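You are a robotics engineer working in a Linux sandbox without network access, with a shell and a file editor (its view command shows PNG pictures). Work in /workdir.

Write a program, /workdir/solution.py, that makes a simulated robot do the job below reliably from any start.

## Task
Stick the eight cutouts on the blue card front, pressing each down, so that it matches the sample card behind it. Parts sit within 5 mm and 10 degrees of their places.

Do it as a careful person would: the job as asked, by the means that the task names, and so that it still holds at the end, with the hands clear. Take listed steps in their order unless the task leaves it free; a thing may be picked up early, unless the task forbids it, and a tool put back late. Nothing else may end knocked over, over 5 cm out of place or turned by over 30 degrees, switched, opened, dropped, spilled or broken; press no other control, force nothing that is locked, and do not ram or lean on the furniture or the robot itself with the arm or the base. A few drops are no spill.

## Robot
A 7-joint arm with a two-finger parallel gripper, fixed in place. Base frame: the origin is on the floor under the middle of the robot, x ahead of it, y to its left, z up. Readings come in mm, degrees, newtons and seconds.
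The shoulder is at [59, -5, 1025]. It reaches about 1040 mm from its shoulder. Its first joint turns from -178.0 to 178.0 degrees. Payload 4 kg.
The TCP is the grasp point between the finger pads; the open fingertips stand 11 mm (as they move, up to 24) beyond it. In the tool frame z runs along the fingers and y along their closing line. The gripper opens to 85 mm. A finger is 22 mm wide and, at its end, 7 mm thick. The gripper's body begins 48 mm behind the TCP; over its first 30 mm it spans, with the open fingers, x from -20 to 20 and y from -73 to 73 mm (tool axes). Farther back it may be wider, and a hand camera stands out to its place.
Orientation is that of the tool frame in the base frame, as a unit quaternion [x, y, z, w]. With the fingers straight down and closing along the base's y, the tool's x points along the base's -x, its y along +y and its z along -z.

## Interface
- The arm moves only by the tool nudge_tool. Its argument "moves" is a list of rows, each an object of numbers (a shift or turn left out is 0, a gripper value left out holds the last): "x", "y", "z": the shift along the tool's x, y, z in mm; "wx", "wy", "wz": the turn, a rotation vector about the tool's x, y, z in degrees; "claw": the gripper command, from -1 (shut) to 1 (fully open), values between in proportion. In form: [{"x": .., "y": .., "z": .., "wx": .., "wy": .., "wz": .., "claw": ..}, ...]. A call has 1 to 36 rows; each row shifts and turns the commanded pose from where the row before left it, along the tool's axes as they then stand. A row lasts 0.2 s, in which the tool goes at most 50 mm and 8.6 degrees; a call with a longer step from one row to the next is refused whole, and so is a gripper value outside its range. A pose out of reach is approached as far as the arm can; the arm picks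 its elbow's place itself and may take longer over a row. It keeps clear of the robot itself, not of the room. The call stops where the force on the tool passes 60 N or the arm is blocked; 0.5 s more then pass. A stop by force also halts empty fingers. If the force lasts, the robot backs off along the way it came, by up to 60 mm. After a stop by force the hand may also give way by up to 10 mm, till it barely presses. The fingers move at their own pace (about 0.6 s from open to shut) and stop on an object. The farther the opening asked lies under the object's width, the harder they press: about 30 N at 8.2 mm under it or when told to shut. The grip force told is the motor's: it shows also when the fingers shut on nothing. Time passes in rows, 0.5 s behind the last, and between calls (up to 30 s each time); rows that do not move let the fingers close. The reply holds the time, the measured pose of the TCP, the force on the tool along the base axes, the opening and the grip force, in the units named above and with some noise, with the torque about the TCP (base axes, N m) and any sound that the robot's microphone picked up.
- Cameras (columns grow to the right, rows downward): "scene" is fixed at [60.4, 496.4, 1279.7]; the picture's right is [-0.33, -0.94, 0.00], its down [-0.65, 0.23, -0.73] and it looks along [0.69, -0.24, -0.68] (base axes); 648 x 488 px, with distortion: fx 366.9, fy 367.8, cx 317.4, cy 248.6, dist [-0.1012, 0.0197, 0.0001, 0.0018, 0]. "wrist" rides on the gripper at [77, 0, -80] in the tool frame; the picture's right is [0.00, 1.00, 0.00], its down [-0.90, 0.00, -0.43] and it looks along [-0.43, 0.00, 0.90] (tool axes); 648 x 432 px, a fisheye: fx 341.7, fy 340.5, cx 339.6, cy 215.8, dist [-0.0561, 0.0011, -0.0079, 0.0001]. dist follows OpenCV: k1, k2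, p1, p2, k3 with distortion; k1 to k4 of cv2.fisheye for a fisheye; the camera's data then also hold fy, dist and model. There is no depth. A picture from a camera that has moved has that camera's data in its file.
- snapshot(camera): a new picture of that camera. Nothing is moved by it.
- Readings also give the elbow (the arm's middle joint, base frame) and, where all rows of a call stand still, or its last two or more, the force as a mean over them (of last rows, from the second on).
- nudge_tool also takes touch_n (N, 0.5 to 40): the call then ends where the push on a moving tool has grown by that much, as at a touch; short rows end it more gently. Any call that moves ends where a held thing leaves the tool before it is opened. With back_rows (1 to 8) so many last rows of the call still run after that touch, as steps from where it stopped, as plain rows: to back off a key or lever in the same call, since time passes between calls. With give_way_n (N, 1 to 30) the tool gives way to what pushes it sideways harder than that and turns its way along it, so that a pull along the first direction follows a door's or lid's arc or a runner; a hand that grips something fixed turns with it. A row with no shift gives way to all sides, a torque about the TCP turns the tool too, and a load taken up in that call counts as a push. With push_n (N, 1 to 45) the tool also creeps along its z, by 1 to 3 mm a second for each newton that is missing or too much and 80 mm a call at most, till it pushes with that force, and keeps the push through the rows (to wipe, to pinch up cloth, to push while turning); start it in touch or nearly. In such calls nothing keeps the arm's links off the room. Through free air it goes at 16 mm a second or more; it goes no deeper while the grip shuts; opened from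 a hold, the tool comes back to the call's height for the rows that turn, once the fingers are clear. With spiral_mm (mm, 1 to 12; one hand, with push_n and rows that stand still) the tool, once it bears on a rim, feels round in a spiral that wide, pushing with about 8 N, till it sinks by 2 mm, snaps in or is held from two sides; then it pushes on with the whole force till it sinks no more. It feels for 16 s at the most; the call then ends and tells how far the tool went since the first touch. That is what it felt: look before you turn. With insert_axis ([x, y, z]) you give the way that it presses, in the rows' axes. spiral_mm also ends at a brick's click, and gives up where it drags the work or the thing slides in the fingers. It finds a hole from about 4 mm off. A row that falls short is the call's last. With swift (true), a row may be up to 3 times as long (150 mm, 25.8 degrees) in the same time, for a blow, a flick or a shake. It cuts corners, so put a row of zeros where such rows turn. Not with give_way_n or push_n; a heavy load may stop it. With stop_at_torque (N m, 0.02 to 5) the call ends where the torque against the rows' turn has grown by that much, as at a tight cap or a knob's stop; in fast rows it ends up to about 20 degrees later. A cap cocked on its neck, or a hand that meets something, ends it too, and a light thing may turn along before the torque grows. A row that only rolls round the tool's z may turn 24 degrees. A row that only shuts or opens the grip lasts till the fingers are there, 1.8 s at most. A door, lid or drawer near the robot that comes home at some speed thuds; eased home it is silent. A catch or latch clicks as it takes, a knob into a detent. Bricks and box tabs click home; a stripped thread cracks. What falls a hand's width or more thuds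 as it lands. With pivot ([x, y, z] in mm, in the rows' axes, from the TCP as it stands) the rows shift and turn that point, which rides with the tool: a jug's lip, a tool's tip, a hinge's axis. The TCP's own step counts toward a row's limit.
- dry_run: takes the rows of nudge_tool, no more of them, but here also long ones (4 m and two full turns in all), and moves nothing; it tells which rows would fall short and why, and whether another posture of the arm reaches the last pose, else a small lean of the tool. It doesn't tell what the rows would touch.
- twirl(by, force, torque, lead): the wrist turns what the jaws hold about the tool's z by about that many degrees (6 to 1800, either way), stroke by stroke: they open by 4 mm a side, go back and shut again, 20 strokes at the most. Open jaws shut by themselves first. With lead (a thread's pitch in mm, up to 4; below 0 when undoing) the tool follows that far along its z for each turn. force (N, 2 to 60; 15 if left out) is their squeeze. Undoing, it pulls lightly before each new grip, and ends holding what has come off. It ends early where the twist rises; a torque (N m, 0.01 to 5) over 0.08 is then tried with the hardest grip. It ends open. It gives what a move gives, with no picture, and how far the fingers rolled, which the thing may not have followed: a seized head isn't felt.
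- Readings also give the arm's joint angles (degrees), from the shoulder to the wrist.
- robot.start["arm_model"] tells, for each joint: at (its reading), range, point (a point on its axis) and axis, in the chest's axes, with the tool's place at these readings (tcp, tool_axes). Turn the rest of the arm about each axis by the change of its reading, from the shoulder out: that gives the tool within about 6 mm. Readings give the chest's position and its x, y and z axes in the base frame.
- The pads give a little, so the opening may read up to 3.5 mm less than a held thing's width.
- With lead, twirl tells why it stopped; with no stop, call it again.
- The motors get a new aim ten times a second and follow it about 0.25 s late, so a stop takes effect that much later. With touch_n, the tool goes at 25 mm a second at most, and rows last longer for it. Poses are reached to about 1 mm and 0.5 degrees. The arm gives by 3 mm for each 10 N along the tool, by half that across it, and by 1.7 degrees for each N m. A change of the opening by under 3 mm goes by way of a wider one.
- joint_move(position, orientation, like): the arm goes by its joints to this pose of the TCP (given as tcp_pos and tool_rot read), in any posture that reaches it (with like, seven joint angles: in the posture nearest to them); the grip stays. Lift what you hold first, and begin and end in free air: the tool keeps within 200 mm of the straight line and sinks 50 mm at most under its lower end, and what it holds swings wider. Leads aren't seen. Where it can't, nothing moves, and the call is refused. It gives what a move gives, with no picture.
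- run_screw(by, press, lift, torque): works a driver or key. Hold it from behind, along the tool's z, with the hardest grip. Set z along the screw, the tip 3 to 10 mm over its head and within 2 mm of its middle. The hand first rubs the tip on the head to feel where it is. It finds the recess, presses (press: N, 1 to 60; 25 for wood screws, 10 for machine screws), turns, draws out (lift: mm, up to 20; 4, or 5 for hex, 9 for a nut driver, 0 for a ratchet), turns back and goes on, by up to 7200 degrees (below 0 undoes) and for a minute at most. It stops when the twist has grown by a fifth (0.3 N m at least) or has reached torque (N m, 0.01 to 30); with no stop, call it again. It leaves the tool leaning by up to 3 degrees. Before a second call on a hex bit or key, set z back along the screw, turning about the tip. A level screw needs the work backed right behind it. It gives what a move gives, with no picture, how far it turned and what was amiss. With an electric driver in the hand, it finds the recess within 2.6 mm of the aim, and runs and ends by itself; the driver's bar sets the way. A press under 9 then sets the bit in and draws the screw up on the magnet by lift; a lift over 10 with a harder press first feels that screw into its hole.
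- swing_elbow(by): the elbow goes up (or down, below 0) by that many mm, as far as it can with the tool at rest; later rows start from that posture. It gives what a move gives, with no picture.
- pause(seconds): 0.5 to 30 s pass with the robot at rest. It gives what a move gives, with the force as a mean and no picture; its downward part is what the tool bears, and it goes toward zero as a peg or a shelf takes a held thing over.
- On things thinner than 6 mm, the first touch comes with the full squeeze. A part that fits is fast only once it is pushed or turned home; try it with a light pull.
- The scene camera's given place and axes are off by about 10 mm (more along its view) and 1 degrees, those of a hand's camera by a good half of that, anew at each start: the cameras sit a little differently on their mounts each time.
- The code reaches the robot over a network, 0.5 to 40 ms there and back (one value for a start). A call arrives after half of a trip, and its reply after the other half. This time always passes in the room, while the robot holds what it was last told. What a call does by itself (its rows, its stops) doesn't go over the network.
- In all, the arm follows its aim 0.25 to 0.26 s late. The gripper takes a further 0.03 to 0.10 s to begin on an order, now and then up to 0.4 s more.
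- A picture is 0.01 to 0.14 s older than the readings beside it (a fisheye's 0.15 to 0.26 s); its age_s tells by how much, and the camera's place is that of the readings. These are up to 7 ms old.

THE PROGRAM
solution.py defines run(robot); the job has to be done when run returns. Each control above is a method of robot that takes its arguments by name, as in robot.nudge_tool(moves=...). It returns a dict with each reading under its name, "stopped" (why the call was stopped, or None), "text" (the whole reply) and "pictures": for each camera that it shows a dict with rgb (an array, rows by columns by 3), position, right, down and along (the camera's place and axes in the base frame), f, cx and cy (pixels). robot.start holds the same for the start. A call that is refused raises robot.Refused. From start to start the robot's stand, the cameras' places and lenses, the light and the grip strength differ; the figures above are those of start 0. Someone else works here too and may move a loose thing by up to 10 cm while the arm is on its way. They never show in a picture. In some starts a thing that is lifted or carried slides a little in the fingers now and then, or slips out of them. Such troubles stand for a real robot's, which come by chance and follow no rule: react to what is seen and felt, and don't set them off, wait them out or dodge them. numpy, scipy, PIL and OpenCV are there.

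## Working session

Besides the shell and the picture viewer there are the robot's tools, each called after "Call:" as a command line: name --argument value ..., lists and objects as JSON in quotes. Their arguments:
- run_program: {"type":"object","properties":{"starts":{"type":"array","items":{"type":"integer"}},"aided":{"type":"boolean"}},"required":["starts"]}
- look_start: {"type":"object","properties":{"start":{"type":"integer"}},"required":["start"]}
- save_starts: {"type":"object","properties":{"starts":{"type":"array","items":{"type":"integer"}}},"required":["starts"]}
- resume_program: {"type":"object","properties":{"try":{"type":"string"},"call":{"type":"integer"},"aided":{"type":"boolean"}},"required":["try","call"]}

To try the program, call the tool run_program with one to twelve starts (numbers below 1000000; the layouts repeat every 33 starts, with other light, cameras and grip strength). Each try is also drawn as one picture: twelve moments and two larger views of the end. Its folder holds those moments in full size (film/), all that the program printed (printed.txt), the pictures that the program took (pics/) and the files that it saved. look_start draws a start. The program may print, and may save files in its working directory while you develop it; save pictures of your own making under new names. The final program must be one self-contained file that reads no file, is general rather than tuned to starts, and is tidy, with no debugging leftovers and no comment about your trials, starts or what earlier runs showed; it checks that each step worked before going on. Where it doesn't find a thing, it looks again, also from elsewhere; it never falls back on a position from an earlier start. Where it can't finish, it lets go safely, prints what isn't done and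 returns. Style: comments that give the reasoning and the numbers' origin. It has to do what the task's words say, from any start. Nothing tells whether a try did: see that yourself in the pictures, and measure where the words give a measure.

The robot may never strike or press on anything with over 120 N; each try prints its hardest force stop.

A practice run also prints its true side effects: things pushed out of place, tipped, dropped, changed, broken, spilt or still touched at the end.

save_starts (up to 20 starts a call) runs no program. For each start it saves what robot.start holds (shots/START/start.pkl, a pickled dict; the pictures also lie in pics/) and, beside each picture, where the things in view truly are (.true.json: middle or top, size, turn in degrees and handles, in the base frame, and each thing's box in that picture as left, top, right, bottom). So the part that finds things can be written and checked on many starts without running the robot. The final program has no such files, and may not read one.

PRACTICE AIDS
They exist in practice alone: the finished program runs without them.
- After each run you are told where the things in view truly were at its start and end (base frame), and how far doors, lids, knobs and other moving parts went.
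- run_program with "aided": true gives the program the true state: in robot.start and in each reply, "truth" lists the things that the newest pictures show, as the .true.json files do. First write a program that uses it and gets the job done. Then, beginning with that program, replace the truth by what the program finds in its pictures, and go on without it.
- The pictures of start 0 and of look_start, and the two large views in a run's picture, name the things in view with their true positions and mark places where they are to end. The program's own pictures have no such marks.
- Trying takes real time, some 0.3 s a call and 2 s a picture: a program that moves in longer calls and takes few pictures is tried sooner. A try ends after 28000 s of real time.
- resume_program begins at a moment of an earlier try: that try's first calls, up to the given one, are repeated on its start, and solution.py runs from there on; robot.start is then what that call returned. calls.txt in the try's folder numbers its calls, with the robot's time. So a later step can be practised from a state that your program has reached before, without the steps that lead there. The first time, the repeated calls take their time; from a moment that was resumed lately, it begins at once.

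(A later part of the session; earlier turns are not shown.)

```bash
cd /workdir; sed -n 800,1200p dev/sol.py
```

```text
                return False
        self.parts = sorted(parts, key=lambda part: len(part.under))
        return True

    def read_sample(self):
        """Measure the sample card and its cutouts in one view, so the joints' play drops out."""
        self.sample = None
        rough = self.find_sample()
        lean = np.degrees(np.arccos(rough[2, 2]))
        # Seen square on, the white greeting shows against the sand, not against white cut sides.
        # The fit starts a little low, away from the edge of the sand bank.
        for x, pitch, low in ((0, 15, 1), (-20, 10, 4), (20, 20, 2.5)):
            view = self.look_at(put(rough, (x, -30)), 200, 17, 0, pitch, lean)
            share, sample = refine(BORDER, [view], rough @ frame(y=-low), (3, 3, 3, .2, .2, 1),
                                   (2.5, 2, 1.5))
            if share > .55 and self.read_places(view, sample):
                self.sample = sample
                return
        raise Mishap('the sample card could not be read')

    def prepare(self):
        for _ in range(3):
            try:
                self.find_card()
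                self.feel_card((0, 0))
                self.calibrate()
                self.read_sample()
                self.survey()
                return
            except Mishap as mishap:
                print(f'Starting again: {mishap}.')
                self.arm.go(self.arm.position + 100 * UP)
        raise Unfinished('the card and the sample could not be measured')

    def track_card(self, view):
        """Follow the card, which has a little play in its holders."""
        share, card = refine(BORDER, [view], self.card, (2, 2, .01, .01, .01, 1), (3, 2, 1.5))
        if share > .5:
            self.card = raised(level(card), self.card[2, 3])
        else:
            self.track_board()

    def track_board(self):
        """Find the card should someone have moved it. All else on its board goes with it."""
        view = self.look_at(self.card[:3, 3], 300)
        _, card = search(BORDER, view, self.card, 120, 45, 2)
        share, card = refine(BORDER, [view], card, (5, 5, .01, .01, .01, 5))
        if share < .5:
            raise Mishap('the card is out of sight')
        change = raised(level(card), self.card[2, 3]) @ inv(self.card)
        self.card, self.seat, self.sample = change @ [self.card, self.seat, self.sample]
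        for part in self.parts:
            if part.pose is not None:
                part.pose = change @ part.pose

    # ---- the cutouts

    def wide_view(self, x, y, turn=0):
        """A view of about 400 x 400 mm round a point of the card's plane, and where to search."""
        plane = self.card @ frame(x, y, 8)      # between a cutout on the board and one on a post
        return self.look_at(plane[:3, 3], 250, 18, turn), plane

    def survey(self):
        """Note where the cutouts lie on either side of the card."""
        self.seat, self.fixtures = self.card, list(HOLDERS)
        views = [self.wide_view(x, 30) for x in (220, -220)]
        for part in self.parts:
            score, pose = best(detect(part, [view], plane, 150) for view, plane in views)
            if score:
                # Each waits on a post of about 0.7 x 0.55 its size, 5 mm higher than the card.
                part.pose = raised(level(pose), self.card[2, 3] + 5 + THICK)
                post = Shape(WHITE, box(*np.ptp(part.corners, axis=0) * [.7, .55]))
                self.fixtures.append((post, inv(self.seat) @ part.pose @ frame(z=-THICK)))

    def leads(self, part):
        """Places where a cutout may be, and how far round each to search."""
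        last = np.zeros(2)
        if part.pose is not None:
            yield part.pose, 15
            # It is gone, and perhaps the whole board with it.
            self.track_board()
            last = put(inv(self.card), part.pose[:3, 3])[:2]
        spots = sorted(itertools.product((-360, -200, 0, 200, 360), (-30, 110)),
                       key=lambda spot: norm(spot - last))
        for turn, spot in itertools.product((-180, -90), [last] + spots):
            try:
                view, plane = self.wide_view(*spot, turn)
            except Mishap:
                continue
            score, pose = detect(part, [view], plane, 180)
            if score:
                yield level(pose), 120

    def find(self, part):
        """Measure a cutout from nearly straight above, and return that view."""
        distance = 160 + part.radius / 3
        sight = max(10, np.degrees(part.radius / distance) - 7)     # all of it in the picture
        for tries, (guess, reach) in enumerate(self.leads(part)):
            for _ in range(3):
                view = self.look_at(guess[:3, 3], distance, sight, -90 * (tries % 3))
                pose = recognise(part, [view], guess, 15, 30)
                if pose is None:
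                    pose = recognise(part, [view], guess, reach)
                if pose is None:
                    break
                centred, guess = norm((pose - guess)[:2, 3]) < 15, level(pose)
                if centred:
                    part.pose = guess
                    if self.on_card(part):
                        self.track_card(view)
                    return view
        raise Unfinished(f'the {part.name} was not found')

    def on_card(self, part):
        return FACE.depth(put(inv(self.card), part.pose[:3, 3])) > 0

    def fits(self, part, view, limits):
        """Whether a cutout, as just seen in this view, is within limits of its place."""
        goal = self.card @ part.place
        off = inv(goal) @ at_height(view, part.pose, goal[2, 3])
        return norm(off[:2, 3]) < limits[0] and abs(yaw(off)) < limits[1]

    def measure(self, part, above):
        """Get a cutout's height and tilt from a second view, 85 mm beside the one from above."""
        position, rim = above.tool[:3, 3], put(part.pose, part.rim)
        normals = part.normals @ part.pose[:3, :2].T
        # The step tells most where it runs across much of the rim that stays in sight.
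        steps = [(((normals @ step) ** 2 * above.sees(rim - step)).sum(), step)
                 for step in (put(frame(rz=turn), (85, 0)) for turn in range(0, 360, 45))
                 if self.allows(position + step, above.angles)]
        if not steps:
            raise Mishap('there is no room for a second view')
        self.travel(position + best(steps)[1], above.angles)
        pose = recognise(part, [above, self.look()], part.pose, 20, 15)
        # It can't be lower than on the table, or much higher than on a cutout on a post.
        if pose is None or not -10 < pose[2, 3] - self.card[2, 3] < 25:
            raise Mishap('two views of it disagree')
        # The play in the joints puts up to 3 mm into that height. Within that, the cutout is taken
        # to rest with its middle or its lowest point on a known thing, or on the card's board.
        underside = put(pose @ frame(z=-THICK), np.vstack([(0, 0), part.rim]))
        rise = max(top - spot[2] for spot in underside[[0, underside[:, 2].argmin()]]
                   for top in [self.seat[2, 3] - 2] + [
                       at[2, 3] for shape, at in self.things(part)
                       if shape.depth(put(inv(at), spot)) > 0])
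        part.pose = at_height(above, pose, pose[2, 3] + rise) if abs(rise) < 3.5 else pose

    def things(self, part):
        """The shapes and poses of all that a cutout may lie on or beside."""
        return ([(FACE, self.card)] + [(shape, self.seat @ pose) for shape, pose in self.fixtures]
                + [(other, other.pose) for other in self.parts
                   if other is not part and other.pose is not None])

    def choose_grip(self, part):
        """The best grip for a cutout: where it lies, at its place, and the gap to approach with."""
        arm, ends, options = self.arm, (part.pose, self.card @ part.place), []
        obstacles = self.things(part)
        for (rank, (x, y, closing)), shift, flip in itertools.product(
                enumerate(part.grips), (0, -8, 8), (-90, 90)):
            # Shifted along the pads, a grip holds the same points but may miss an obstacle.
            way = (*put(frame(x, y, rz=closing), (0, shift))[:2], closing + flip)
            for pitch in sorted(range(-30, 31, 3), key=abs):
                grips = [Grip(arm, part, pose, way, pitch) for pose in ends]
                if all(arm.reaches(grip.position + 40 * UP, grip.angles)
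                       and self.clear(grip.position, grip.angles, grip.width + 12) for grip in grips):
                    break
            else:
                continue
            if grips[0].short > 1:
                continue
            # Costs are counted in ranks. What may spoil the lift (a finger on an obstacle, a skewed
            # hold, a grip that has failed) outweighs them all. What the last joint can't turn at
            # the place only costs a second grip.
            cost = (rank + abs(shift) / 3 + abs(pitch) / 10 + (flip > 0) / 100
                    + (grips[0].skew / 3) ** 2 + 6 * part.failures[way[:2], way[2] % 180]
                    + grips[1].short / 5 + 50 * grips[1].crowding(obstacles, 4))
            options += [(-cost - extra - 200 * grips[0].crowding(obstacles, gap), (*grips, gap))
                        for gap, extra in ((6, 0), (2.5, 1))]
        if not options:
            raise Unfinished(f'the {part.name} is out of reach')
        return best(options)[1]

    def pick(self, part, grip, gap):
        """Grip a cutout and lift it off."""
        arm, opening = self.arm, min(grip.width + 2 * gap, 85)
        self.travel(grip.position + HOVER * UP, grip.angles, opening)
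        if arm.touch(grip.position):
            # The fingers get longer as they close, so they need that much room under them.
            room = .5 + tip(grip.width) - tip(opening)
            if arm.position[2] + room > grip.position[2] + 3.5:
                raise Mishap('a finger met something beside it')
            arm.go(arm.position + room * UP)
        arm.grip(grip.width - SQUEEZE, gently=True)
        if abs(arm.opening - grip.width) > 4:
            arm.grip(opening)
            raise Mishap('the fingers did not close on it')
        arm.holds = True
        hold = inv(arm.tool) @ part.pose
        if self.on_card(part):
            # Even setting it down sticks it on, so the card would come up too. The holders keep
            # the card from turning, and a twist that moves the rim by 3 mm breaks the bond.
            arm.go(arm.position, arm.angles + [min(np.degrees(3 / part.radius), 8), 0, 0])
        if arm.go(arm.position + 10 * UP, step=3, touch_n=20):
            raise Mishap('what the fingers hold does not come up')
        return hold

    def put_down(self, part, grip, hold):
        """Carry the held cutout to its place and let it go there."""
        arm, goal = self.arm, self.card @ part.place
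        try:
            self.travel(grip.position + HOVER * UP, grip.angles)
            # Closing may have turned it and it may have slid since, so measure it in the hand.
            view, expected = self.look(), arm.tool @ hold
            seen = recognise(part, [view], expected, 20, 25)
            seen = at_height(view, expected if seen is None else seen, expected[2, 3])
            hold = inv(arm.tool) @ seen
            heading = arm.heading(arm.angles[0] + yaw(goal) - yaw(seen), arm.position)
            position = goal[:3, 3] - put(frame(rz=heading - arm.angles[0]),
                                         seen[:3, 3] - arm.position)
            arm.go(np.r_[position[:2], arm.position[2]], [heading, grip.pitch, 0])
            if not arm.touch(position, beyond=8):
                raise Mishap('it did not touch the card')
            arm.release()
        finally:
            part.pose = raised(level(arm.tool @ hold), goal[2, 3])

    def move(self, part, above):
        """Bring a cutout, just seen in the view from above, to its place."""
        self.measure(part, above)
        here, there, gap = self.choose_grip(part)
        part.failures[here.way[:2], here.way[2] % 180] += 1
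        hold = self.pick(part, here, gap)
        part.failures.clear()
        self.put_down(part, there, hold)

    def press(self, part):
        """Press a cutout down with the shut fingertips, a strip in its middle and at both ends.

        False if it gave no support or felt too high or low to be lying flat in its layer."""
        def flat():
            return abs(top - (self.card @ part.place)[2, 3]) < THICK / 3

        arm, pose = self.arm, raised(part.pose, (self.card @ part.place)[2, 3])
        for x in (0, -.7, .7) if part.strip else (0,):
            position, angles = self.upright(put(pose, (x * part.radius, 0)))
            self.travel(position + HOVER * UP, angles, 0)
            force = arm.push(PRESS) if arm.touch(position, beyond=8) else 0
            top = pose[2, 3] + arm.position[2] - position[2]
            arm.go(arm.position + 12 * UP, step=3)
            if not flat():
                # The card itself may have got onto its holders. Its short sides stay bare.
                self.feel_card((-93, 0), (93, 0))
            if force < PRESS / 2 or not flat():
                return False
        return True

    def let_go(self):
        """Set down whatever is still held, straight below."""
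        try:
            if self.arm.holds:
                self.arm.touch(np.r_[self.arm.position[:2], self.card[2, 3] - 10])
                self.arm.release()
        except Mishap:
            pass                                # it has slipped out by itself

    def lay(self, part):
        """Look at a cutout and do what it needs next, until it is pressed down in its place."""
        flat, moves = True, 0
        for _ in range(20):
            try:
                view = self.find(part)
                # Neither peel off a pressed cutout nor go on for ever for the sake of a millimetre.
                if flat and self.fits(part, view, PASS if part.pressed or moves > 3 else GOOD):
                    if part.pressed:
                        return
                    part.pressed = flat = self.press(part)
                else:
                    part.pressed = False
                    self.move(part, view)
                    flat, moves = True, moves + 1
            except Mishap as mishap:
                print(f'Trying the {part.name} again: {mishap}.')
                self.let_go()
        raise Unfinished(f'the {part.name} would not stay in its place')

    def strays(self, parts):
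        """Those of the cutouts that a view of the whole card doesn't show in their places."""
        view, strays = self.look_at(self.card[:3, 3], 200), []
        self.track_card(view)
        for part in parts:
            pose = recognise(part, [view], part.pose, 15, 30)
            if pose is not None:
                part.pose = level(pose)
            if pose is None or not self.fits(part, view, PASS):
                strays.append(part)
        return strays

    def assemble(self):
        """Lay all cutouts, the lower layer first, then once more those that were disturbed."""
        todo = self.parts
        for _ in range(3):
            for part in todo:
                try:
                    if all(other.pressed for other in part.under):
                        self.lay(part)
                except Unfinished as trouble:
                    part.pressed = False
                    print(f'Going on with the others: {trouble}.')
            # A nudge of a few newtons loosens a cutout without moving it, so all are pressed once
            # more, the covered ones through those that lie on them.
            for part in self.parts:
                if part.pressed and not any(part in other.under for other in self.parts):
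                    part.pressed = self.press(part)
            strays = self.strays([part for part in self.parts if part.pressed])
            todo = [part for part in self.parts if part in strays or not part.pressed]
            if not todo:
                return
        raise Unfinished('not in place: ' + ', '.join(part.name for part in todo))


def run(robot):
    job = Job(robot)
    try:
        job.prepare()
        job.assemble()
        # The last look was from above with open fingers, so the hand is clear already.
        print('All eight cutouts are pressed down in their places.')
    except (Unfinished, Mishap, robot.Refused) as trouble:
        left = ', '.join(part.name for part in job.parts if not part.pressed) or 'the last check'
        print(f'Stopped: {trouble}. Not done: {left}.')
        job.let_go()
        job.arm.go(job.arm.position + 60 * UP)
```

```bash
cd /workdir; cp dev/sol.py dev/sol_v4.py; cp dev/sol.py solution.py; cat dev/shim.py; cat dev/harness.py; cat dev/chk.py; cat dev/ed.py
```

```text
# ================================================================ DEV SHIM
import pickle, time, traceback, builtins, zlib
DROP=@DROP@
np.set_printoptions(precision=1, suppress=True, linewidth=200)
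LOG=[]; TRUTH={}; LINES=[]; CUR=['']; NOTE=[]
def dev(*a): LINES.append(' '.join(map(str,a)))
def print(*a): dev(*a); NOTE.append(' '.join(map(str,a)))
class Spy:
    def __init__(s,robot):
        s.r=robot; s.start=robot.start; s.Refused=robot.Refused; s.t=0; s.drop=False; s.dropped=set(); s.n=0; s.fmax=0
        s.rng=np.random.default_rng(zlib.crc32(robot.start['pictures']['wrist']['rgb'].tobytes()))
    def __getattr__(s,n):
        f=getattr(s.r,n)
        def g(**k):
            fake=False; s.n+=1
            if s.drop and n=='nudge_tool' and 'touch_n' not in k and sum(np.hypot(m.get('x',0),m.get('y',0)) for m in k['moves'])>60:
                rows=k['moves']; s.drop=False; fake=True
                i=int(s.rng.integers(0,2)) if s.rng.random()<.6 else int(s.rng.integers(0,len(rows)-2))
                rows[i]['claw']=min(1,(s.last_w+14)/42.5-1); k['moves']=rows[:i+5]
                if i==0:
                    c=s.rng.uniform(.1,1)
                    for q in 'xy': rows[0][q]*=c; rows[1][q]*=c
            r=f(**k); s.last=r; s.last_w=r.get('gripper_width',getattr(s,'last_w',0))
            if fake: r=dict(r,stopped='(test) the held thing left the tool')
            if 'time' in r: s.t=r['time']
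            if 'ft_force' in r: s.fmax=max(s.fmax,norm(r['ft_force']))
            if 'out of reach' in r['text']: print('   SHORT',r['text'][:200])
            if r['stopped'] and ('touch_n' not in k or k['touch_n']>10) and not fake: print('   STOP',s.n,r['stopped'][:70])
            if n=='snapshot':
                s.truth=r.get('truth') or []; TRUTH.update({t['name']:t for t in s.truth})
            return r
        return g
def tpose(part):
    t=TRUTH.get(part.name+' cutout')
    return None if t is None else frame(*(np.array(t['centre'])+[0,0,3]),rz=t['yaw'])
def ttilt(part): return TRUTH.get(part.name+' cutout',{}).get('tilt')
def dif(a,b):
    if a is None or b is None: return None
    d=inv(a)@b; return np.r_[d[:3,3],yaw(d)]
def wrap(cls,name,after):
    f=getattr(cls,name)
    def g(self,*a,**k):
        r=f(self,*a,**k); after(self,r,*a,**k); return r
    setattr(cls,name,g)
def _look(j,v):
    pic=dict(v.lens); pic['rgb']=cv2.imencode('.png',pic['rgb'])[1]
    tag='/'.join(f.name for f in traceback.extract_stack() if f.name not in('g','_look','look_at','run','_run','<module>','<listcomp>','lay'))[-40:]
    LOG.append(dict(pic=pic,truth=j.robot.truth,p=v.tool[:3,3],R=v.tool[:3,:3],w=v.opening,tag=tag+' '+CUR[0],mount=j.mount,tint=j.tint,sample=j.sample,card=j.card,call=j.robot.n))
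wrap(Job,'look',_look)
wrap(Job,'find_card',lambda j,r:dev('card',j.card[:3,3],yaw(j.card)))
wrap(Job,'feel_card',lambda j,r,*a:dev('felt',j.card[:3,3]))
wrap(Job,'calibrate',lambda j,r:dev('cal',j.card[:3,3],round(yaw(j.card),2),'mount',j.mount[:3,3],'tint',j.tint*100))
wrap(Job,'read_sample',lambda j,r:dev('sample',(inv(j.card)@j.sample)[:3,3],' '.join(p.name[-5:]+str(dif(np.eye(4),p.place)) for p in j.parts)))
wrap(Job,'survey',lambda j,r:dev('survey',' '.join(p.name[-5:]+str(dif(tpose(p),p.pose)) for p in j.parts)))
def _fits(j,r,p,v,lim):
    if FACE.depth(put(inv(j.card),p.pose[:3,3]))<0: return
    g=j.card@p.place; dev('  fits',p.name,r,'seen',dif(g,at_height(v,p.pose,g[2,3])),'true',dif(g,tpose(p)),'card',j.card[:2,3],round(yaw(j.card),1))
wrap(Job,'fits',_fits)
wrap(Job,'measure',lambda j,r,p,v:dev(f'{j.robot.t:.0f}s call {j.robot.n} log {len(LOG)-1} measure',p.name,'err',dif(tpose(p),p.pose),'tilt %.0f true'%np.degrees(np.arccos(min(1,p.pose[2,2]))),ttilt(p),'at',dif(j.card,p.pose)))
wrap(Job,'choose_grip',lambda j,r,p:dev('  grip',np.array(r[0].way),r[0].angles,'gap',r[2],'width %.1f'%r[0].width))
def _pick(j,r,p,g,gap):
    dev('  held %.1f'%j.arm.opening)
    if DROP and p.name not in j.robot.dropped: j.robot.dropped.add(p.name); j.robot.drop=True
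wrap(Job,'pick',_pick)
wrap(Arm,'push',lambda a,r,f:dev('  push',r,a.robot.last['ft_force'],a.position[2]))
def _touch(a,r,pos,beyond=0):
    dev('  touch',beyond,r,a.position-pos, 'F',a.robot.last['ft_force'])
wrap(Arm,'touch',_touch)
_lay=Job.lay
def lay(j,p): CUR[0]=p.name; return _lay(j,p)
Job.lay=lay
_rec=recognise
def recognise(part,views,guess,reach,turn=180):
    r=_rec(part,views,guess,reach,turn)
    if r is None: dev('  not recognised',part.name,reach,'log',len(LOG)-1,'guess off',dif(tpose(part),guess),'tilt',ttilt(part))
    elif reach==20 and turn==25: dev('  hand: seen',dif(guess,at_height(views[0],r,guess[2,3])),'true',dif(guess,tpose(part)),ttilt(part),'cardz',TRUTH.get('blue card front',{}).get('foot_top_z'))
    return r
_run=run
def run(robot):
    spy=Spy(robot); t0=time.process_time()
    try: _run(spy)
    finally:
        builtins.print('; '.join(f'{k} x{n}' if n>1 else k for k,n in Counter(NOTE).items() if not(DROP and 'slipped' in k))[-700:])
        builtins.print('cpu',round(time.process_time()-t0),'pictures',len(LOG),'fmax',round(spy.fmax))
        open('dev.txt','w').write('\n'.join(LINES)+'\n')
        for i in range(0,min(len(LOG),240),30): pickle.dump(LOG[i:i+30],open(f'log{i//30}.pkl','wb'))


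# ================================================================ DROP HARNESS (aided)
CYCLES=@CYC@
def assemble(self):
    rng=self.robot.rng; arm=self.arm; stats=[]
    for part in self.parts:
        CUR[0]=part.name; home=part.pose.copy()
        for cyc in range(CYCLES+1):
            ok=False; n=0
            try:
                for n in range(6):
                    try:
                        view=self.find(part); tilt0=ttilt(part); self.measure(part,view)
                        here,there,gap=self.choose_grip(part)
                        part.failures[here.way[:2], here.way[2] % 180] += 1
                        hold=self.pick(part,here,gap); part.failures.clear()
                        self.travel(np.r_[arm.position[:2],self.card[2,3]+CRUISE],arm.angles); self.look()
                        t=tpose(part); ok=True
                        dev('  HELD',part.name,'tilt before',tilt0,'after',ttilt(part),dif(arm.tool@hold,t))
                        stats.append((part.name,tilt0,n)); break
                    except Mishap as m:
                        print(part.name,'tilt',ttilt(part),m); self.let_go()
            except Unfinished as u:
                print('FAIL',part.name,'tilt',ttilt(part),u)
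            if not ok: stats.append((part.name,ttilt(part),'X')); break
            # drop it near its post
            off=rng.uniform(5,22)*put(frame(rz=rng.uniform(0,360)),(1,0)); 
            now=arm.tool@hold; want=frame(*off)@home@frame(rz=rng.uniform(-8,8))
            heading=arm.heading(arm.angles[0]+yaw(want)-yaw(now),arm.position)
            pos=want[:3,3]-put(frame(rz=heading-arm.angles[0]),now[:3,3]-arm.position); pos[2]=arm.position[2]
            try:
                arm.go(pos,[heading,arm.angles[1],0])
                if rng.random()<.4: arm.go(pos-rng.uniform(0,8)*UP)
            except Mishap: pass
            arm.holds=False; part.pose=raised(level(arm.tool@hold),home[2,3]); arm.grip(arm.opening+14)
    builtins.print(' '.join(f'{n[-5:]}:{t}/{k}' for n,t,k in stats if k or (t or 0)>3), '|', len(stats),'picks')
Job.assemble=assemble
# end errors from the dev logs of aided runs
import sys,re,glob
for d in sorted(glob.glob('/workdir/runs/'+sys.argv[1]+'_*')):
    t=open(d+'/dev.txt').read().split('\n'); last={}
    for l in t:
        m=re.match(r'  fits (.*) (True|False) seen (\[.*\]) true (\[.*\]|None) card',l)
        if m and m[4]!='None': last[m[1]]=[float(x) for x in m[4][1:-1].split()]
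    print(d[14:],'re-laid',sum('False' in l for l in t if l.startswith('  fits')),'unrec',sum('not recog' in l for l in t),' '.join('%s %.1f/%.0f'%(k[-5:],(v[0]**2+v[1]**2)**.5,v[3]) for k,v in last.items()))
import re
class Ed:
    def __init__(s,f='/workdir/dev/sol.py'): s.f=f; s.t=open(f).read()
    def rep(s,a,b):
        assert s.t.count(a)==1,(s.t.count(a),a); s.t=s.t.replace(a,b)
    def block(s,a,b,new):
        assert s.t.count(a)==1,(s.t.count(a),a); i=s.t.index(a); j=s.t.index(b,i+1); s.t=s.t[:i]+new+s.t[j:]
    def save(s): open(s.f,'w').write(s.t)
```

Call:
run_program --starts '[100,101,102,103]'

```text
start 100: the program ran to its end; ended at 642 s after 361 calls; force stops 0; side effects: none; picture: runs/041_start100/film.png
truly, at the start (base frame, mm): sand bank cutout middle [325.0, 445.0, 759.0], turned -45.0 degrees; wave cutout middle [629.0, 141.0, 759.0], turned -45.0 degrees; turtle body cutout middle [668.0, 216.0, 759.0], turned -45.0 degrees; seaweed cutout middle [731.0, 152.0, 759.0], turned -45.0 degrees; fish cutout middle [410.0, 467.0, 759.0], turned -45.0 degrees; turtle shell cutout middle [346.0, 530.0, 759.0], turned -45.0 degrees; greeting cutout middle [428.0, 548.0, 759.0], turned -45.0 degrees; seashell cutout middle [739.0, 251.0, 759.0], turned -45.0 degrees
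truly, at the end (base frame, mm): sand bank cutout middle [480.0, 295.0, 754.0], turned -45.0 degrees; wave cutout middle [542.0, 359.0, 754.0], turned -45.0 degrees; turtle body cutout middle [510.0, 332.0, 754.0], turned -33.0 degrees; seaweed cutout middle [461.0, 374.0, 754.0], turned -45.0 degrees; fish cutout middle [555.0, 288.0, 754.0], turned -45.0 degrees; turtle shell cutout middle [505.0, 334.0, 760.0], turned -33.0 degrees; greeting cutout middle [454.0, 319.0, 760.0], turned -45.0 degrees; seashell cutout middle [515.0, 259.0, 760.0], turned -44.0 degrees; blue card front middle [510.0, 326.0, 750.0], turned -45.0 degrees; card project board middle [545.0, 361.0, 748.0], turned -45.0 degrees; sample card middle [619.0, 435.0, 807.0], turned -45.0 degrees
All eight cutouts are pressed down in their places.

start 101: the program ran to its end; ended at 641 s after 361 calls; force stops 0; side effects: none; picture: runs/041_start101/film.png
truly, at the start (base frame, mm): sand bank cutout middle [290.0, 481.0, 759.0], turned -45.0 degrees; wave cutout middle [594.0, 177.0, 759.0], turned -45.0 degrees; turtle body cutout middle [632.0, 251.0, 759.0], turned -45.0 degrees; seaweed cutout middle [696.0, 187.0, 759.0], turned -45.0 degrees; fish cutout middle [374.0, 502.0, 759.0], turned -45.0 degrees; turtle shell cutout middle [311.0, 566.0, 759.0], turned -45.0 degrees; greeting cutout middle [392.0, 583.0, 759.0], turned -45.0 degrees; seashell cutout middle [703.0, 286.0, 759.0], turned -45.0 degrees; blue card front middle [474.0, 361.0, 750.0], turned -45.0 degrees; card project board middle [509.0, 396.0, 748.0], turned -45.0 degrees; sample card middle [583.0, 470.0, 807.0], turned -45.0 degrees
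truly, at the end (base frame, mm): sand bank cutout middle [444.0, 331.0, 754.0], turned -45.0 degrees; wave cutout middle [508.0, 393.0, 754.0], turned -45.0 degrees; turtle body cutout middle [473.0, 366.0, 754.0], turned -33.0 degrees; seaweed cutout middle [425.0, 410.0, 754.0], turned -45.0 degrees; fish cutout middle [519.0, 322.0, 754.0], turned -45.0 degrees; turtle shell cutout middle [471.0, 369.0, 760.0], turned -33.0 degrees; greeting cutout middle [417.0, 353.0, 760.0], turned -45.0 degrees; seashell cutout middle [479.0, 292.0, 760.0], turned -45.0 degrees; blue card front middle [475.0, 361.0, 750.0], turned -45.0 degrees; card project board middle [510.0, 396.0, 748.0], turned -45.0 degrees; sample card middle [583.0, 470.0, 807.0], turned -45.0 degrees
All eight cutouts are pressed down in their places.

start 102: the program ran to its end; ended at 725 s after 403 calls; force stops 0; side effects: none; picture: runs/041_start102/film.png
truly, at the start (base frame, mm): sand bank cutout middle [290.0, 410.0, 759.0], turned -45.0 degrees; wave cutout middle [594.0, 106.0, 759.0], turned -45.0 degrees; turtle body cutout middle [632.0, 181.0, 759.0], turned -45.0 degrees; seaweed cutout middle [696.0, 116.0, 759.0], turned -45.0 degrees; fish cutout middle [374.0, 432.0, 759.0], turned -45.0 degrees; turtle shell cutout middle [311.0, 495.0, 759.0], turned -45.0 degrees; greeting cutout middle [392.0, 513.0, 759.0], turned -45.0 degrees; seashell cutout middle [703.0, 215.0, 759.0], turned -45.0 degrees; blue card front middle [474.0, 290.0, 750.0], turned -45.0 degrees; card project board middle [509.0, 325.0, 748.0], turned -45.0 degrees
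truly, at the end (base frame, mm): sand bank cutout middle [444.0, 260.0, 754.0], turned -45.0 degrees; wave cutout middle [507.0, 323.0, 754.0], turned -45.0 degrees; turtle body cutout middle [474.0, 295.0, 754.0], turned -33.0 degrees; seaweed cutout middle [427.0, 338.0, 754.0], turned -45.0 degrees; fish cutout middle [520.0, 251.0, 754.0], turned -45.0 degrees; turtle shell cutout middle [470.0, 297.0, 760.0], turned -34.0 degrees; greeting cutout middle [418.0, 283.0, 760.0], turned -45.0 degrees; seashell cutout middle [479.0, 221.0, 760.0], turned -45.0 degrees; blue card front middle [475.0, 290.0, 750.0], turned -45.0 degrees; card project board middle [510.0, 326.0, 748.0], turned -45.0 degrees; sample card middle [583.0, 399.0, 807.0], turned -45.0 degrees
All eight cutouts are pressed down in their places.

start 103: the program ran to its end; ended at 648 s after 361 calls; force stops 0; side effects: none; picture: runs/041_start103/film.png
truly, at the start (base frame, mm): sand bank cutout middle [431.0, 339.0, 759.0], turned -45.0 degrees; wave cutout middle [735.0, 35.0, 759.0], turned -45.0 degrees; turtle body cutout middle [774.0, 110.0, 759.0], turned -45.0 degrees; seaweed cutout middle [838.0, 46.0, 759.0], turned -45.0 degrees; fish cutout middle [516.0, 361.0, 759.0], turned -45.0 degrees; turtle shell cutout middle [453.0, 424.0, 759.0], turned -45.0 degrees; greeting cutout middle [534.0, 442.0, 759.0], turned -45.0 degrees; seashell cutout middle [845.0, 145.0, 759.0], turned -45.0 degrees; blue card front middle [615.0, 219.0, 750.0], turned -45.0 degrees; card project board middle [651.0, 255.0, 748.0], turned -45.0 degrees; sample card middle [724.0, 328.0, 807.0], turned -45.0 degrees
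truly, at the end (base frame, mm): sand bank cutout middle [585.0, 189.0, 754.0], turned -45.0 degrees; wave cutout middle [649.0, 253.0, 754.0], turned -45.0 degrees; turtle body cutout middle [617.0, 225.0, 754.0], turned -33.0 degrees; seaweed cutout middle [570.0, 268.0, 754.0], turned -46.0 degrees; fish cutout middle [661.0, 181.0, 754.0], turned -45.0 degrees; turtle shell cutout middle [611.0, 228.0, 760.0], turned -33.0 degrees; greeting cutout middle [561.0, 210.0, 760.0], turned -45.0 degrees; seashell cutout middle [622.0, 151.0, 760.0], turned -45.0 degrees; blue card front middle [617.0, 219.0, 750.0], turned -45.0 degrees; card project board middle [651.0, 255.0, 748.0], turned -45.0 degrees; sample card middle [725.0, 329.0, 807.0], turned -45.0 degrees
All eight cutouts are pressed down in their places.
```

View /workdir/runs/041_start100/film.png

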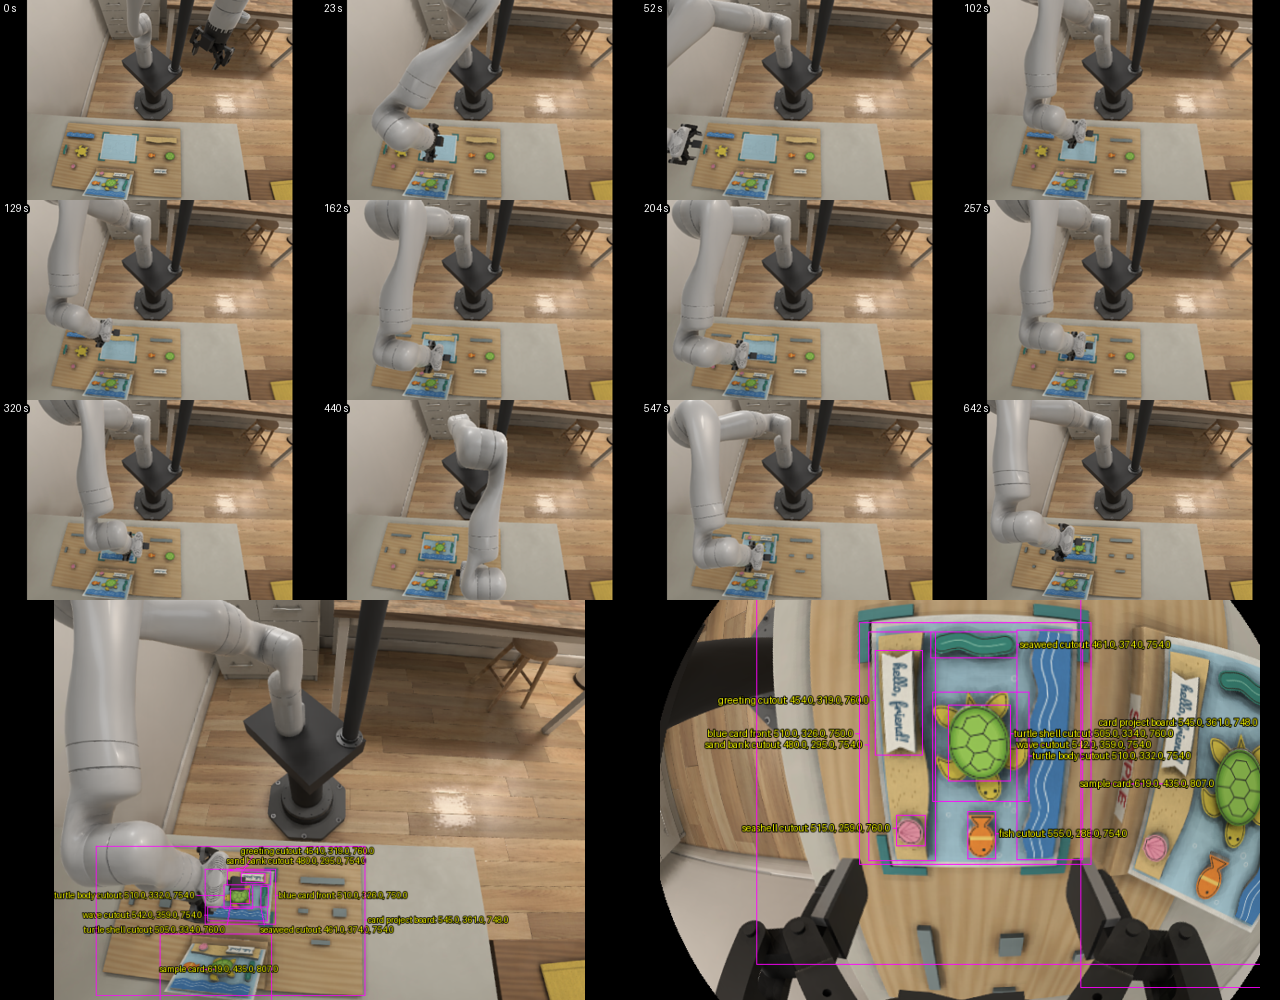

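```bash
cd /workdir; ls runs/041_start100 runs/041_start100/film; cat runs/041_start102/calls.txt | cut -c1-160 | sed -n 1,60p
```

```text
runs/041_start100:
calls.txt
film
film.png
pics
printed.txt
solution.py

runs/041_start100/film:
00_0s.png
01_23s.png
02_52s.png
03_102s.png
04_129s.png
05_162s.png
06_204s.png
07_257s.png
08_320s.png
09_440s.png
10_547s.png
11_642s.png
1 0.1 s snapshot
2 5.6 s joint_move
3 6.8 s nudge_tool
4 6.8 s snapshot
5 9.9 s nudge_tool
6 14.3 s nudge_tool
7 16.0 s nudge_tool
8 18.3 s nudge_tool
9 19.8 s nudge_tool
10 25.4 s nudge_tool
11 25.4 s snapshot
12 29.2 s nudge_tool
13 29.2 s snapshot
14 31.3 s nudge_tool
15 31.3 s snapshot
16 35.0 s nudge_tool
17 35.0 s snapshot
18 37.1 s nudge_tool
19 37.1 s snapshot
20 40.0 s nudge_tool
21 40.0 s snapshot
22 41.8 s nudge_tool
23 41.8 s snapshot
24 47.8 s nudge_tool
25 47.8 s snapshot
26 53.4 s nudge_tool
27 53.4 s snapshot
28 57.3 s nudge_tool
29 57.4 s snapshot
30 70.3 s nudge_tool
31 70.4 s snapshot
32 72.2 s nudge_tool
33 72.2 s snapshot
34 74.6 s nudge_tool
35 77.3 s nudge_tool
36 79.1 s nudge_tool
37 80.6 s nudge_tool
38 82.4 s nudge_tool
39 84.1 s nudge_tool
40 85.4 s nudge_tool
41 88.0 s nudge_tool
42 89.1 s nudge_tool
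43 89.2 s snapshot
44 90.6 s nudge_tool
45 93.1 s nudge_tool
46 94.9 s nudge_tool
47 96.7 s nudge_tool
48 98.1 s nudge_tool
49 99.6 s nudge_tool
50 100.9 s nudge_tool
51 101.0 s snapshot
52 102.8 s nudge_tool
53 105.3 s nudge_tool
54 107.0 s nudge_tool
55 108.7 s nudge_tool
56 111.2 s nudge_tool
57 113.2 s nudge_tool
58 114.5 s nudge_tool
59 115.9 s nudge_tool
60 118.4 s nudge_tool
```

```bash
cd /workdir; cat dev/exp_base.py; cat dev/exp2.py | head -50; cat dev/build.sh; for d in runs/0*; do if [ -f $d/dev.txt ]; then n=$(grep -c slipped $d/dev.txt); dr=$(grep -m1 '^DROP=' $d/solution.py); echo -n "$(basename $d) $dr $n; "; fi; done
```

```text
# ================= EXPERIMENT
np.set_printoptions(precision=1, suppress=True, linewidth=200)
def truth(robot):
    T={}
    for cam in ('scene','wrist'):
        T.update({t['name']:t for t in robot.snapshot(camera=cam).get('truth') or []})
    return T
def tp(T,name,top=3):
    t=T[name]; return frame(*(np.array(t['centre'])+[0,0,top]),rz=t['yaw'])
def show(T,tag):
    print(tag,' | '.join('%s %s %s t%s'%(k.replace(' cutout','')[-6:],[int(c) for c in t['centre']],int(t['yaw']),t.get('tilt')) for k,t in T.items() if 'sample' not in k and 'board' not in k))
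def setup(robot):
    st=dict(robot.start); 
    r=robot.pause(seconds=.5); r2=robot.snapshot(camera='wrist')
    robot.start.update(r); robot.start['pictures']=r2['pictures']; robot.start.setdefault('chest position',[0,0,1025])
    job=Job(robot); T=truth(robot); job.card=tp(T,'blue card front',1)
    job.P={p.name:p for p in job.parts}
    for p in job.parts:
        if p.name+' cutout' in T: p.pose=tp(T,p.name+' cutout'); p.place=inv(job.card)@p.pose
    return job,T
def shove(job,name,contact,direction,z,n=8,step=1.):
    """contact: (u,v) of the rim point on the card; direction: degrees in the card frame"""
    arm=job.arm; robot=job.robot
    d=put(frame(rz=yaw(job.card)+direction),(1,0))
    ang=np.array([arm.heading(yaw(job.card)+direction-90,job.card[:3,3]),0,0])
    if abs((ang[0]-(yaw(job.card)+direction-90)+180)%360-180)>1: ang[0]=arm.heading(yaw(job.card)+direction+90,job.card[:3,3])
    pos=put(job.card,(*contact,z))-put(hand((0,0,0),ang),[0,0,tip(0)])-d*(7+2.5)
    job.travel(pos+15*UP,ang,0); arm.touch(pos)
    f0=np.array(robot.pause(seconds=.5)['ft_force']); F=[]
    for i in range(n):
        arm.go(pos+d*step*(i+1),step=1); f=np.array(robot.pause(seconds=.5)['ft_force'])-f0; F.append(-f@d)
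    T=truth(robot); arm.go(pos-d*2); arm.go(pos+25*UP)
    t=tp(T,name+' cutout'); c=tp(T,'blue card front',1)
    print(name,'force',np.array(F),'moved on card',(inv(c)@t)[:2,3]-job.P[name].place[:2,3])
def fine(job,name,local,direction,z,n=28,step=.3,tag=''):
    """local: rim point in the part's frame; direction in the card frame"""
    arm=job.arm; robot=job.robot
    T=truth(robot); t0=tp(T,name+' cutout'); c0=tp(T,'blue card front',1)
    d=put(frame(rz=yaw(job.card)+direction),(1,0))
    ang=np.array([arm.heading(yaw(job.card)+direction-90,job.card[:3,3]),0,0])
    if abs((ang[0]-(yaw(job.card)+direction-90)+180)%360-180)>1: ang[0]=arm.heading(yaw(job.card)+direction+90,job.card[:3,3])
    pos=put(t0,local); pos[2]=job.card[2,3]+z; pos=pos-put(hand((0,0,0),ang),[0,0,tip(0)])-d*(7+1.5)
    job.travel(pos+15*UP,ang,0); arm.touch(pos)
    f0=np.array(robot.nudge_tool(moves=[{'x':0}]*20)['mean force']); F=[]; X=[]; Z=[]
    loc=(d*step)@arm.tool[:3,:3]; texts=set()
    for i in range(n):
        r=robot.nudge_tool(moves=[dict(zip('xyz',loc.tolist()))]+[{'x':0}]*10); arm.note(r)
        f=np.array(r['mean force'])-f0; F.append(-f@d); Z.append(f[2]); X.append((arm.position-pos)@d)
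        if F[-1]>6 or max(F)-F[-1]>1.5: break
        if 'sound' in r['text'] or 'hear' in r['text']: print(i,r['text'][-200:])
    T=truth(robot); arm.go(pos-d*2); arm.go(pos+25*UP)
    t=tp(T,name+' cutout'); c=tp(T,'blue card front',1)
    print(tag,name,'F',np.array(F),'maxZ %.1f'%np.abs(Z).max(),'x %.1f'%X[-1],'moved',(inv(c)@t)[:2,3]-(inv(c0)@t0)[:2,3],'card',(inv(c0)@c)[:2,3])
def press(job,name,force,rows=10,local=(0,0)):
    arm=job.arm; robot=job.robot; t=tp(truth(robot),name+' cutout')
    pos,ang=job.upright(put(t,local)); job.travel(pos+12*UP,ang,0); s=arm.touch(pos-8*UP)
    r=robot.nudge_tool(moves=[{'x':0}]*rows,push_n=force); arm.note(r)
    print('press',name,force,s,r['ft_force']); arm.go(arm.position+12*UP,step=3)
    return r
def tilt_test(job,name='turtle body',way=(0,0,-90),gap=2.2):
    arm=job.arm; robot=job.robot
    T=truth(robot); p=job.P[name]; p.pose=tp(T,name+' cutout'); c0=tp(T,'blue card front',1)
    before={k:inv(c0)@tp(T,k) for k in T if 'cutout' in k}
    g=Grip(arm,p,p.pose,way,0); pos=g.position+.6*UP
    job.travel(pos+22*UP,g.angles,g.width+2*gap); print('touch',arm.touch(pos))
    for w in np.arange(g.width+2*gap-3.1,g.width-6,-3.1):
        arm.note(robot.nudge_tool(moves=[{'claw':w/42.5-1}]+[{'x':0}]*4)); print(w,arm.opening,arm.position-pos)
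    print('open',arm.opening,g.width)
    arm.go(arm.position+12*UP,step=1.5); T=truth(robot); show(T,'lifted')
    if T['blue card front']['centre'][2]<755: return False
    arm.go(arm.position+140*UP,step=8)
    arm.go(arm.position,arm.angles+[0,0,75],step=8); robot.pause(seconds=3); T2=truth(robot); c=T2['blue card front']
    print('card',c['centre'][2],'tilt',c['tilt'],{k[:-7]:(t['tilt'],round(norm(np.subtract(t['centre'],c['centre']))-norm(np.subtract(T[k]['centre'],T['blue card front']['centre'])))) for k,t in T2.items() if k in T and k[:-7] in job.P}); return True
def follow(job,name,local,direction,z):
    arm=job.arm; robot=job.robot
    def tr(): return {t['name']:t for t in robot.snapshot(camera='wrist')['truth']}
    d=put(frame(rz=yaw(job.card)+direction),(1,0))
    ang=np.array([arm.heading(yaw(job.card)+direction-90,job.card[:3,3]),0,0])
    if abs((ang[0]-(yaw(job.card)+direction-90)+180)%360-180)>1: ang[0]=arm.heading(yaw(job.card)+direction+90,job.card[:3,3])
    pos=put(job.P[name].pose,local); pos[2]=job.card[2,3]+z; pos=pos-put(hand((0,0,0),ang),[0,0,tip(0)])-d*(7+4)
    job.travel(pos+15*UP,ang,0); T0=dict(truth(robot)); s=arm.touch(pos)
    loc=(d*.6)@arm.tool[:3,:3]; out='?'; n=name+' cutout'; H=[]
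    for i in range(20):
        arm.note(robot.nudge_tool(moves=[dict(zip('xyz',loc.tolist()))]+[{'x':0}]*2))
        if i<2: continue
        T=tr()
        if n not in T or 'blue card front' not in T: T=truth(robot)
        dp,dc=((np.array(T[k]['centre'])-T0[k]['centre'])@d for k in (n,'blue card front'))
        H.append((round(dp,1),round(dc,1)))
        if dc>1.2 and dp>.5: out='BONDED'; break
        if dp-dc>2: out='LOOSE'; break
    arm.go(arm.position-d*3); arm.go(arm.position+25*UP)
    print(name,out,'touch',s,[(float(a),float(b)) for a,b in H[-4:]])
def bonds(job):
    follow(job,'wave',(0,12),-90,2.5)
    follow(job,'greeting',(0,-9),90,8.5)
    follow(job,'fish',(2.6,9.8),-90,2.)
    follow(job,'seashell',(0,-9.4),90,8.5)
    follow(job,'turtle shell',(0,18.2),-90,8.5)
    follow(job,'sand bank',(10,-14),90,2.5)
    follow(job,'wave',(0,12),-90,2.5)
    follow(job,'seaweed',(7.5,4),180,2.)
    follow(job,'seaweed',(-7.5,-4),0,2.)
def centre(arm,pos):
    for i in range(8):
        e=pos-arm.position
        if norm(e)<.4: break
        loc=(.7*e)@arm.tool[:3,:3]; arm.note(arm.robot.nudge_tool(moves=[dict(zip('xyz',loc.tolist()))]+[{'x':0}]*2))
def tilt_test(job,name,way,gap=3.,off=0):
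    arm=job.arm; robot=job.robot
    T=truth(robot); p=job.P[name]; p.pose=tp(T,name+' cutout')
    g=Grip(arm,p,p.pose,way,0); pos=g.position+1.2*UP+off*g.jaw[:3,1]
    job.travel(pos+22*UP,g.angles,g.width+2*gap); centre(arm,pos+12*UP); print('touch',arm.touch(pos)); centre(arm,pos)
    for w in np.arange(g.width+2*gap-3.05,g.width-5,-3.05):
        r=arm.note(robot.nudge_tool(moves=[{'claw':w/42.5-1}]+[{'x':0}]*6)); print('%.1f'%w,arm.opening,(arm.position-pos)@g.jaw[:3,:3],np.array(r['mean force'])@g.jaw[:3,:3])
    arm.go(arm.position+12*UP,step=1.5); T=truth(robot); show(T,'lifted')
    if T['blue card front']['centre'][2]<755: return False
    arm.go(arm.position+140*UP,step=8)
    arm.go(arm.position,arm.angles+[0,0,75],step=8); robot.pause(seconds=3); T2=truth(robot); c=T2['blue card front']
    print('card',c['centre'][2],'tilt',c['tilt'],{k[:-7]:(t['tilt'],round(norm(np.subtract(t['centre'],c['centre']))-norm(np.subtract(T[k]['centre'],T['blue card front']['centre'])))) for k,t in T2.items() if k in T and k[:-7] in job.P}); return True
def lift_test(job,name,way,tag,gap=4.,lift=6):
    arm=job.arm; robot=job.robot
    def tr(): return {t['name']:t for t in robot.snapshot(camera='wrist')['truth']}
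    T=tr(); p=job.P[name]; p.pose=tp(T,name+' cutout')
    g=Grip(arm,p,p.pose,way,0); pos=g.position+1.2*UP
    job.travel(pos+22*UP,g.angles,g.width+2*gap); centre(arm,pos+10*UP); s=arm.touch(pos); centre(arm,pos); F=[]
    for w in np.arange(g.width+2*gap-3.05,g.width-6.5,-3.05):
        r=arm.note(robot.nudge_tool(moves=[{'claw':w/42.5-1}]+[{'x':0}]*4)); F.append((np.array(r['mean force'])@g.jaw[:3,:3])[1])
    Z=[]
    for i in range(lift):
        r=arm.note(robot.nudge_tool(moves=[{'z':-1}]+[{'x':0}]*6)); Z.append(r['mean force'][2])
    T=tr(); up=T['blue card front']['centre'][2]-750
    print(tag,'CARD UP',up,'part z',T[name+' cutout']['centre'][2],'side',np.array(F),'fz',np.array(Z))
    if up>1:
        centre(arm,pos+2.5*UP); centre(arm,pos+.5*UP)
        arm.go(arm.position,arm.angles+[6,0,0]); arm.go(arm.position,arm.angles-[6,0,0]); arm.go(pos+6*UP); T=tr()
        print('   after twist card up',T['blue card front']['centre'][2]-750)
    centre(arm,pos+1.5*UP); arm.grip(g.width+8,gently=True); arm.go(pos+25*UP)
def press2(job,name,force,rows=10,step=3,local=(0,0)):
    arm=job.arm; robot=job.robot; t=tp({t['name']:t for t in robot.snapshot(camera='wrist')['truth']},name+' cutout')
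    pos,ang=job.upright(put(t,local)); job.travel(pos+22*UP,ang,0); s=arm.touch(pos-8*UP)
    r=arm.note(robot.nudge_tool(moves=[{'x':0}]*rows,**(dict(push_n=force) if force else {})))
    f=np.array(r['mean force']); arm.go(arm.position+12*UP,step=step); return 'press %s %s'%(force,f)
def tilt2(job,name,way,gap=3.):
    arm=job.arm; robot=job.robot
    T=truth(robot); p=job.P[name]; p.pose=tp(T,name+' cutout')
    g=Grip(arm,p,p.pose,way,0); pos=g.position+1.2*UP
    job.travel(pos+22*UP,g.angles,g.width+2*gap); centre(arm,pos+12*UP)
    for h in (8,6,4,2,0):
        centre(arm,pos+h*UP); f=robot.nudge_tool(moves=[{'x':0}]*3)['mean force']
        if f[2]>1.5: print(name,'blocked at',h); arm.go(pos+25*UP); return False
    F=[]
    for w in np.arange(g.width+2*gap-3.05,g.width-5.5,-3.05):
        r=arm.note(robot.nudge_tool(moves=[{'claw':w/42.5-1}]+[{'x':0}]*4)); F.append((np.array(r['mean force'])@g.jaw[:3,:3])[1])
    Z=[]
    for i in range(8):
        r=arm.note(robot.nudge_tool(moves=[{'z':-1}]+[{'x':0}]*6)); Z.append(r['mean force'][2])
    T=truth(robot); up=T['blue card front']['centre'][2]-750
    print(name,'CARD UP',up,'part z',T[name+' cutout']['centre'][2],'side',np.array(F),'fz',np.array(Z))
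    if up<2:
        centre(arm,pos+1.5*UP); arm.grip(g.width+2*gap,gently=True); arm.go(pos+25*UP); return False
    arm.go(arm.position+10*UP,step=1); arm.go(arm.position+70*UP,step=2)
    roll=75 if abs((arm.angles[0]-yaw(job.card)+180)%360-180)<45 else 0
    for k in range(20): arm.go(arm.position+2*UP,arm.angles+[0,3.5,0])
    robot.pause(seconds=3); T2=truth(robot); c=T2['blue card front']
    print('card',c['centre'][2],'tilt',c['tilt'],{k[:-7]:(t['tilt'],round(norm(np.subtract(t['centre'],c['centre']))-norm(np.subtract(T[k]['centre'],T['blue card front']['centre'])))) for k,t in T2.items() if k in T and k[:-7] in job.P}); return True
def lift2(job,name,way,tag,gap=1.7):
    arm=job.arm; robot=job.robot
    def tr(): return {t['name']:t for t in robot.snapshot(camera='wrist')['truth']}
    T=tr(); p=job.P[name]; p.pose=tp(T,name+' cutout')
    g=Grip(arm,p,p.pose,way,0); pos=g.position+1.2*UP
    job.travel(pos+22*UP,g.angles,g.width+2*gap); centre(arm,pos+12*UP)
    for h in (8,6,4,2,0):
        centre(arm,pos+h*UP); f=robot.nudge_tool(moves=[{'x':0}]*3)['mean force']
        if f[2]>1.5: print(name,'blocked at',h); arm.go(pos+25*UP); return False
    for w in np.arange(g.width+2*gap-3.05,g.width-6.5,-3.05):
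        r=arm.note(robot.nudge_tool(moves=[{'claw':w/42.5-1}]+[{'x':0}]*4))
    for i in range(4): r=arm.note(robot.nudge_tool(moves=[{'z':-1}]+[{'x':0}]*3))
    T=tr(); up=T['blue card front']['centre'][2]-750
    print(tag,'CARD UP',up,'part z',T[name+' cutout']['centre'][2])
    if up>1:
        centre(arm,pos+2.5*UP); centre(arm,pos+.7*UP)
        arm.go(arm.position,arm.angles+[5,0,0]); arm.go(pos+3*UP); arm.go(arm.position,arm.angles-[5,0,0])
    centre(arm,pos+1.8*UP); arm.grip(g.width+2*gap,gently=True); arm.go(pos+25*UP)
def run(robot):
    job,T=setup(robot); n='turtle body'; way=(0,0,-102)
    lift2(job,n,way,'as laid')
    for i in range(2):
        lift2(job,n,way,'control')
        lift2(job,n,way,press2(job,'turtle shell',12))
#!/bin/bash
cd /workdir/dev; (cat sol.py; sed "s/@DROP@/${1:-0}/" shim.py) > ../solution.py; python -m py_compile ../solution.py
018_start15 DROP=1 8; 018_start18 DROP=1 8; 018_start22 DROP=1 8; 018_start7 DROP=1 9; 019_start1 DROP=0 1; 019_start2 DROP=0 0; 019_start8 DROP=0 0; 020_start40 DROP=0 0; 020_start41 DROP=0 0; 020_start42 DROP=0 1; 020_start43 DROP=0 0; 020_start44 DROP=0 0; 020_start45 DROP=0 0; 020_start46 DROP=0 0; 020_start47 DROP=0 0; 020_start48 DROP=0 0; 020_start49 DROP=0 2; 022_start1 DROP=0 0; 022_start51 DROP=0 0; 022_start52 DROP=0 0; 022_start53 DROP=0 0; 023_start54 DROP=0 0; 023_start55 DROP=0 0; 023_start56 DROP=0 1; 023_start57 DROP=0 0; 023_start58 DROP=0 1; 023_start59 DROP=0 0; 037_start54 DROP=0 0; 037_start55 DROP=0 0; 037_start57 DROP=0 0; 037_start60 DROP=0 0; 039_start55 DROP=0 0; 039_start57 DROP=0 0; 039_start61 DROP=0 0; 040_start62 DROP=1 8; 040_start63 DROP=1 8; 040_start64 DROP=1 8; 040_start65 DROP=1 9; 040_start66 DROP=1 8; 040_start67 DROP=1 9; 
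```

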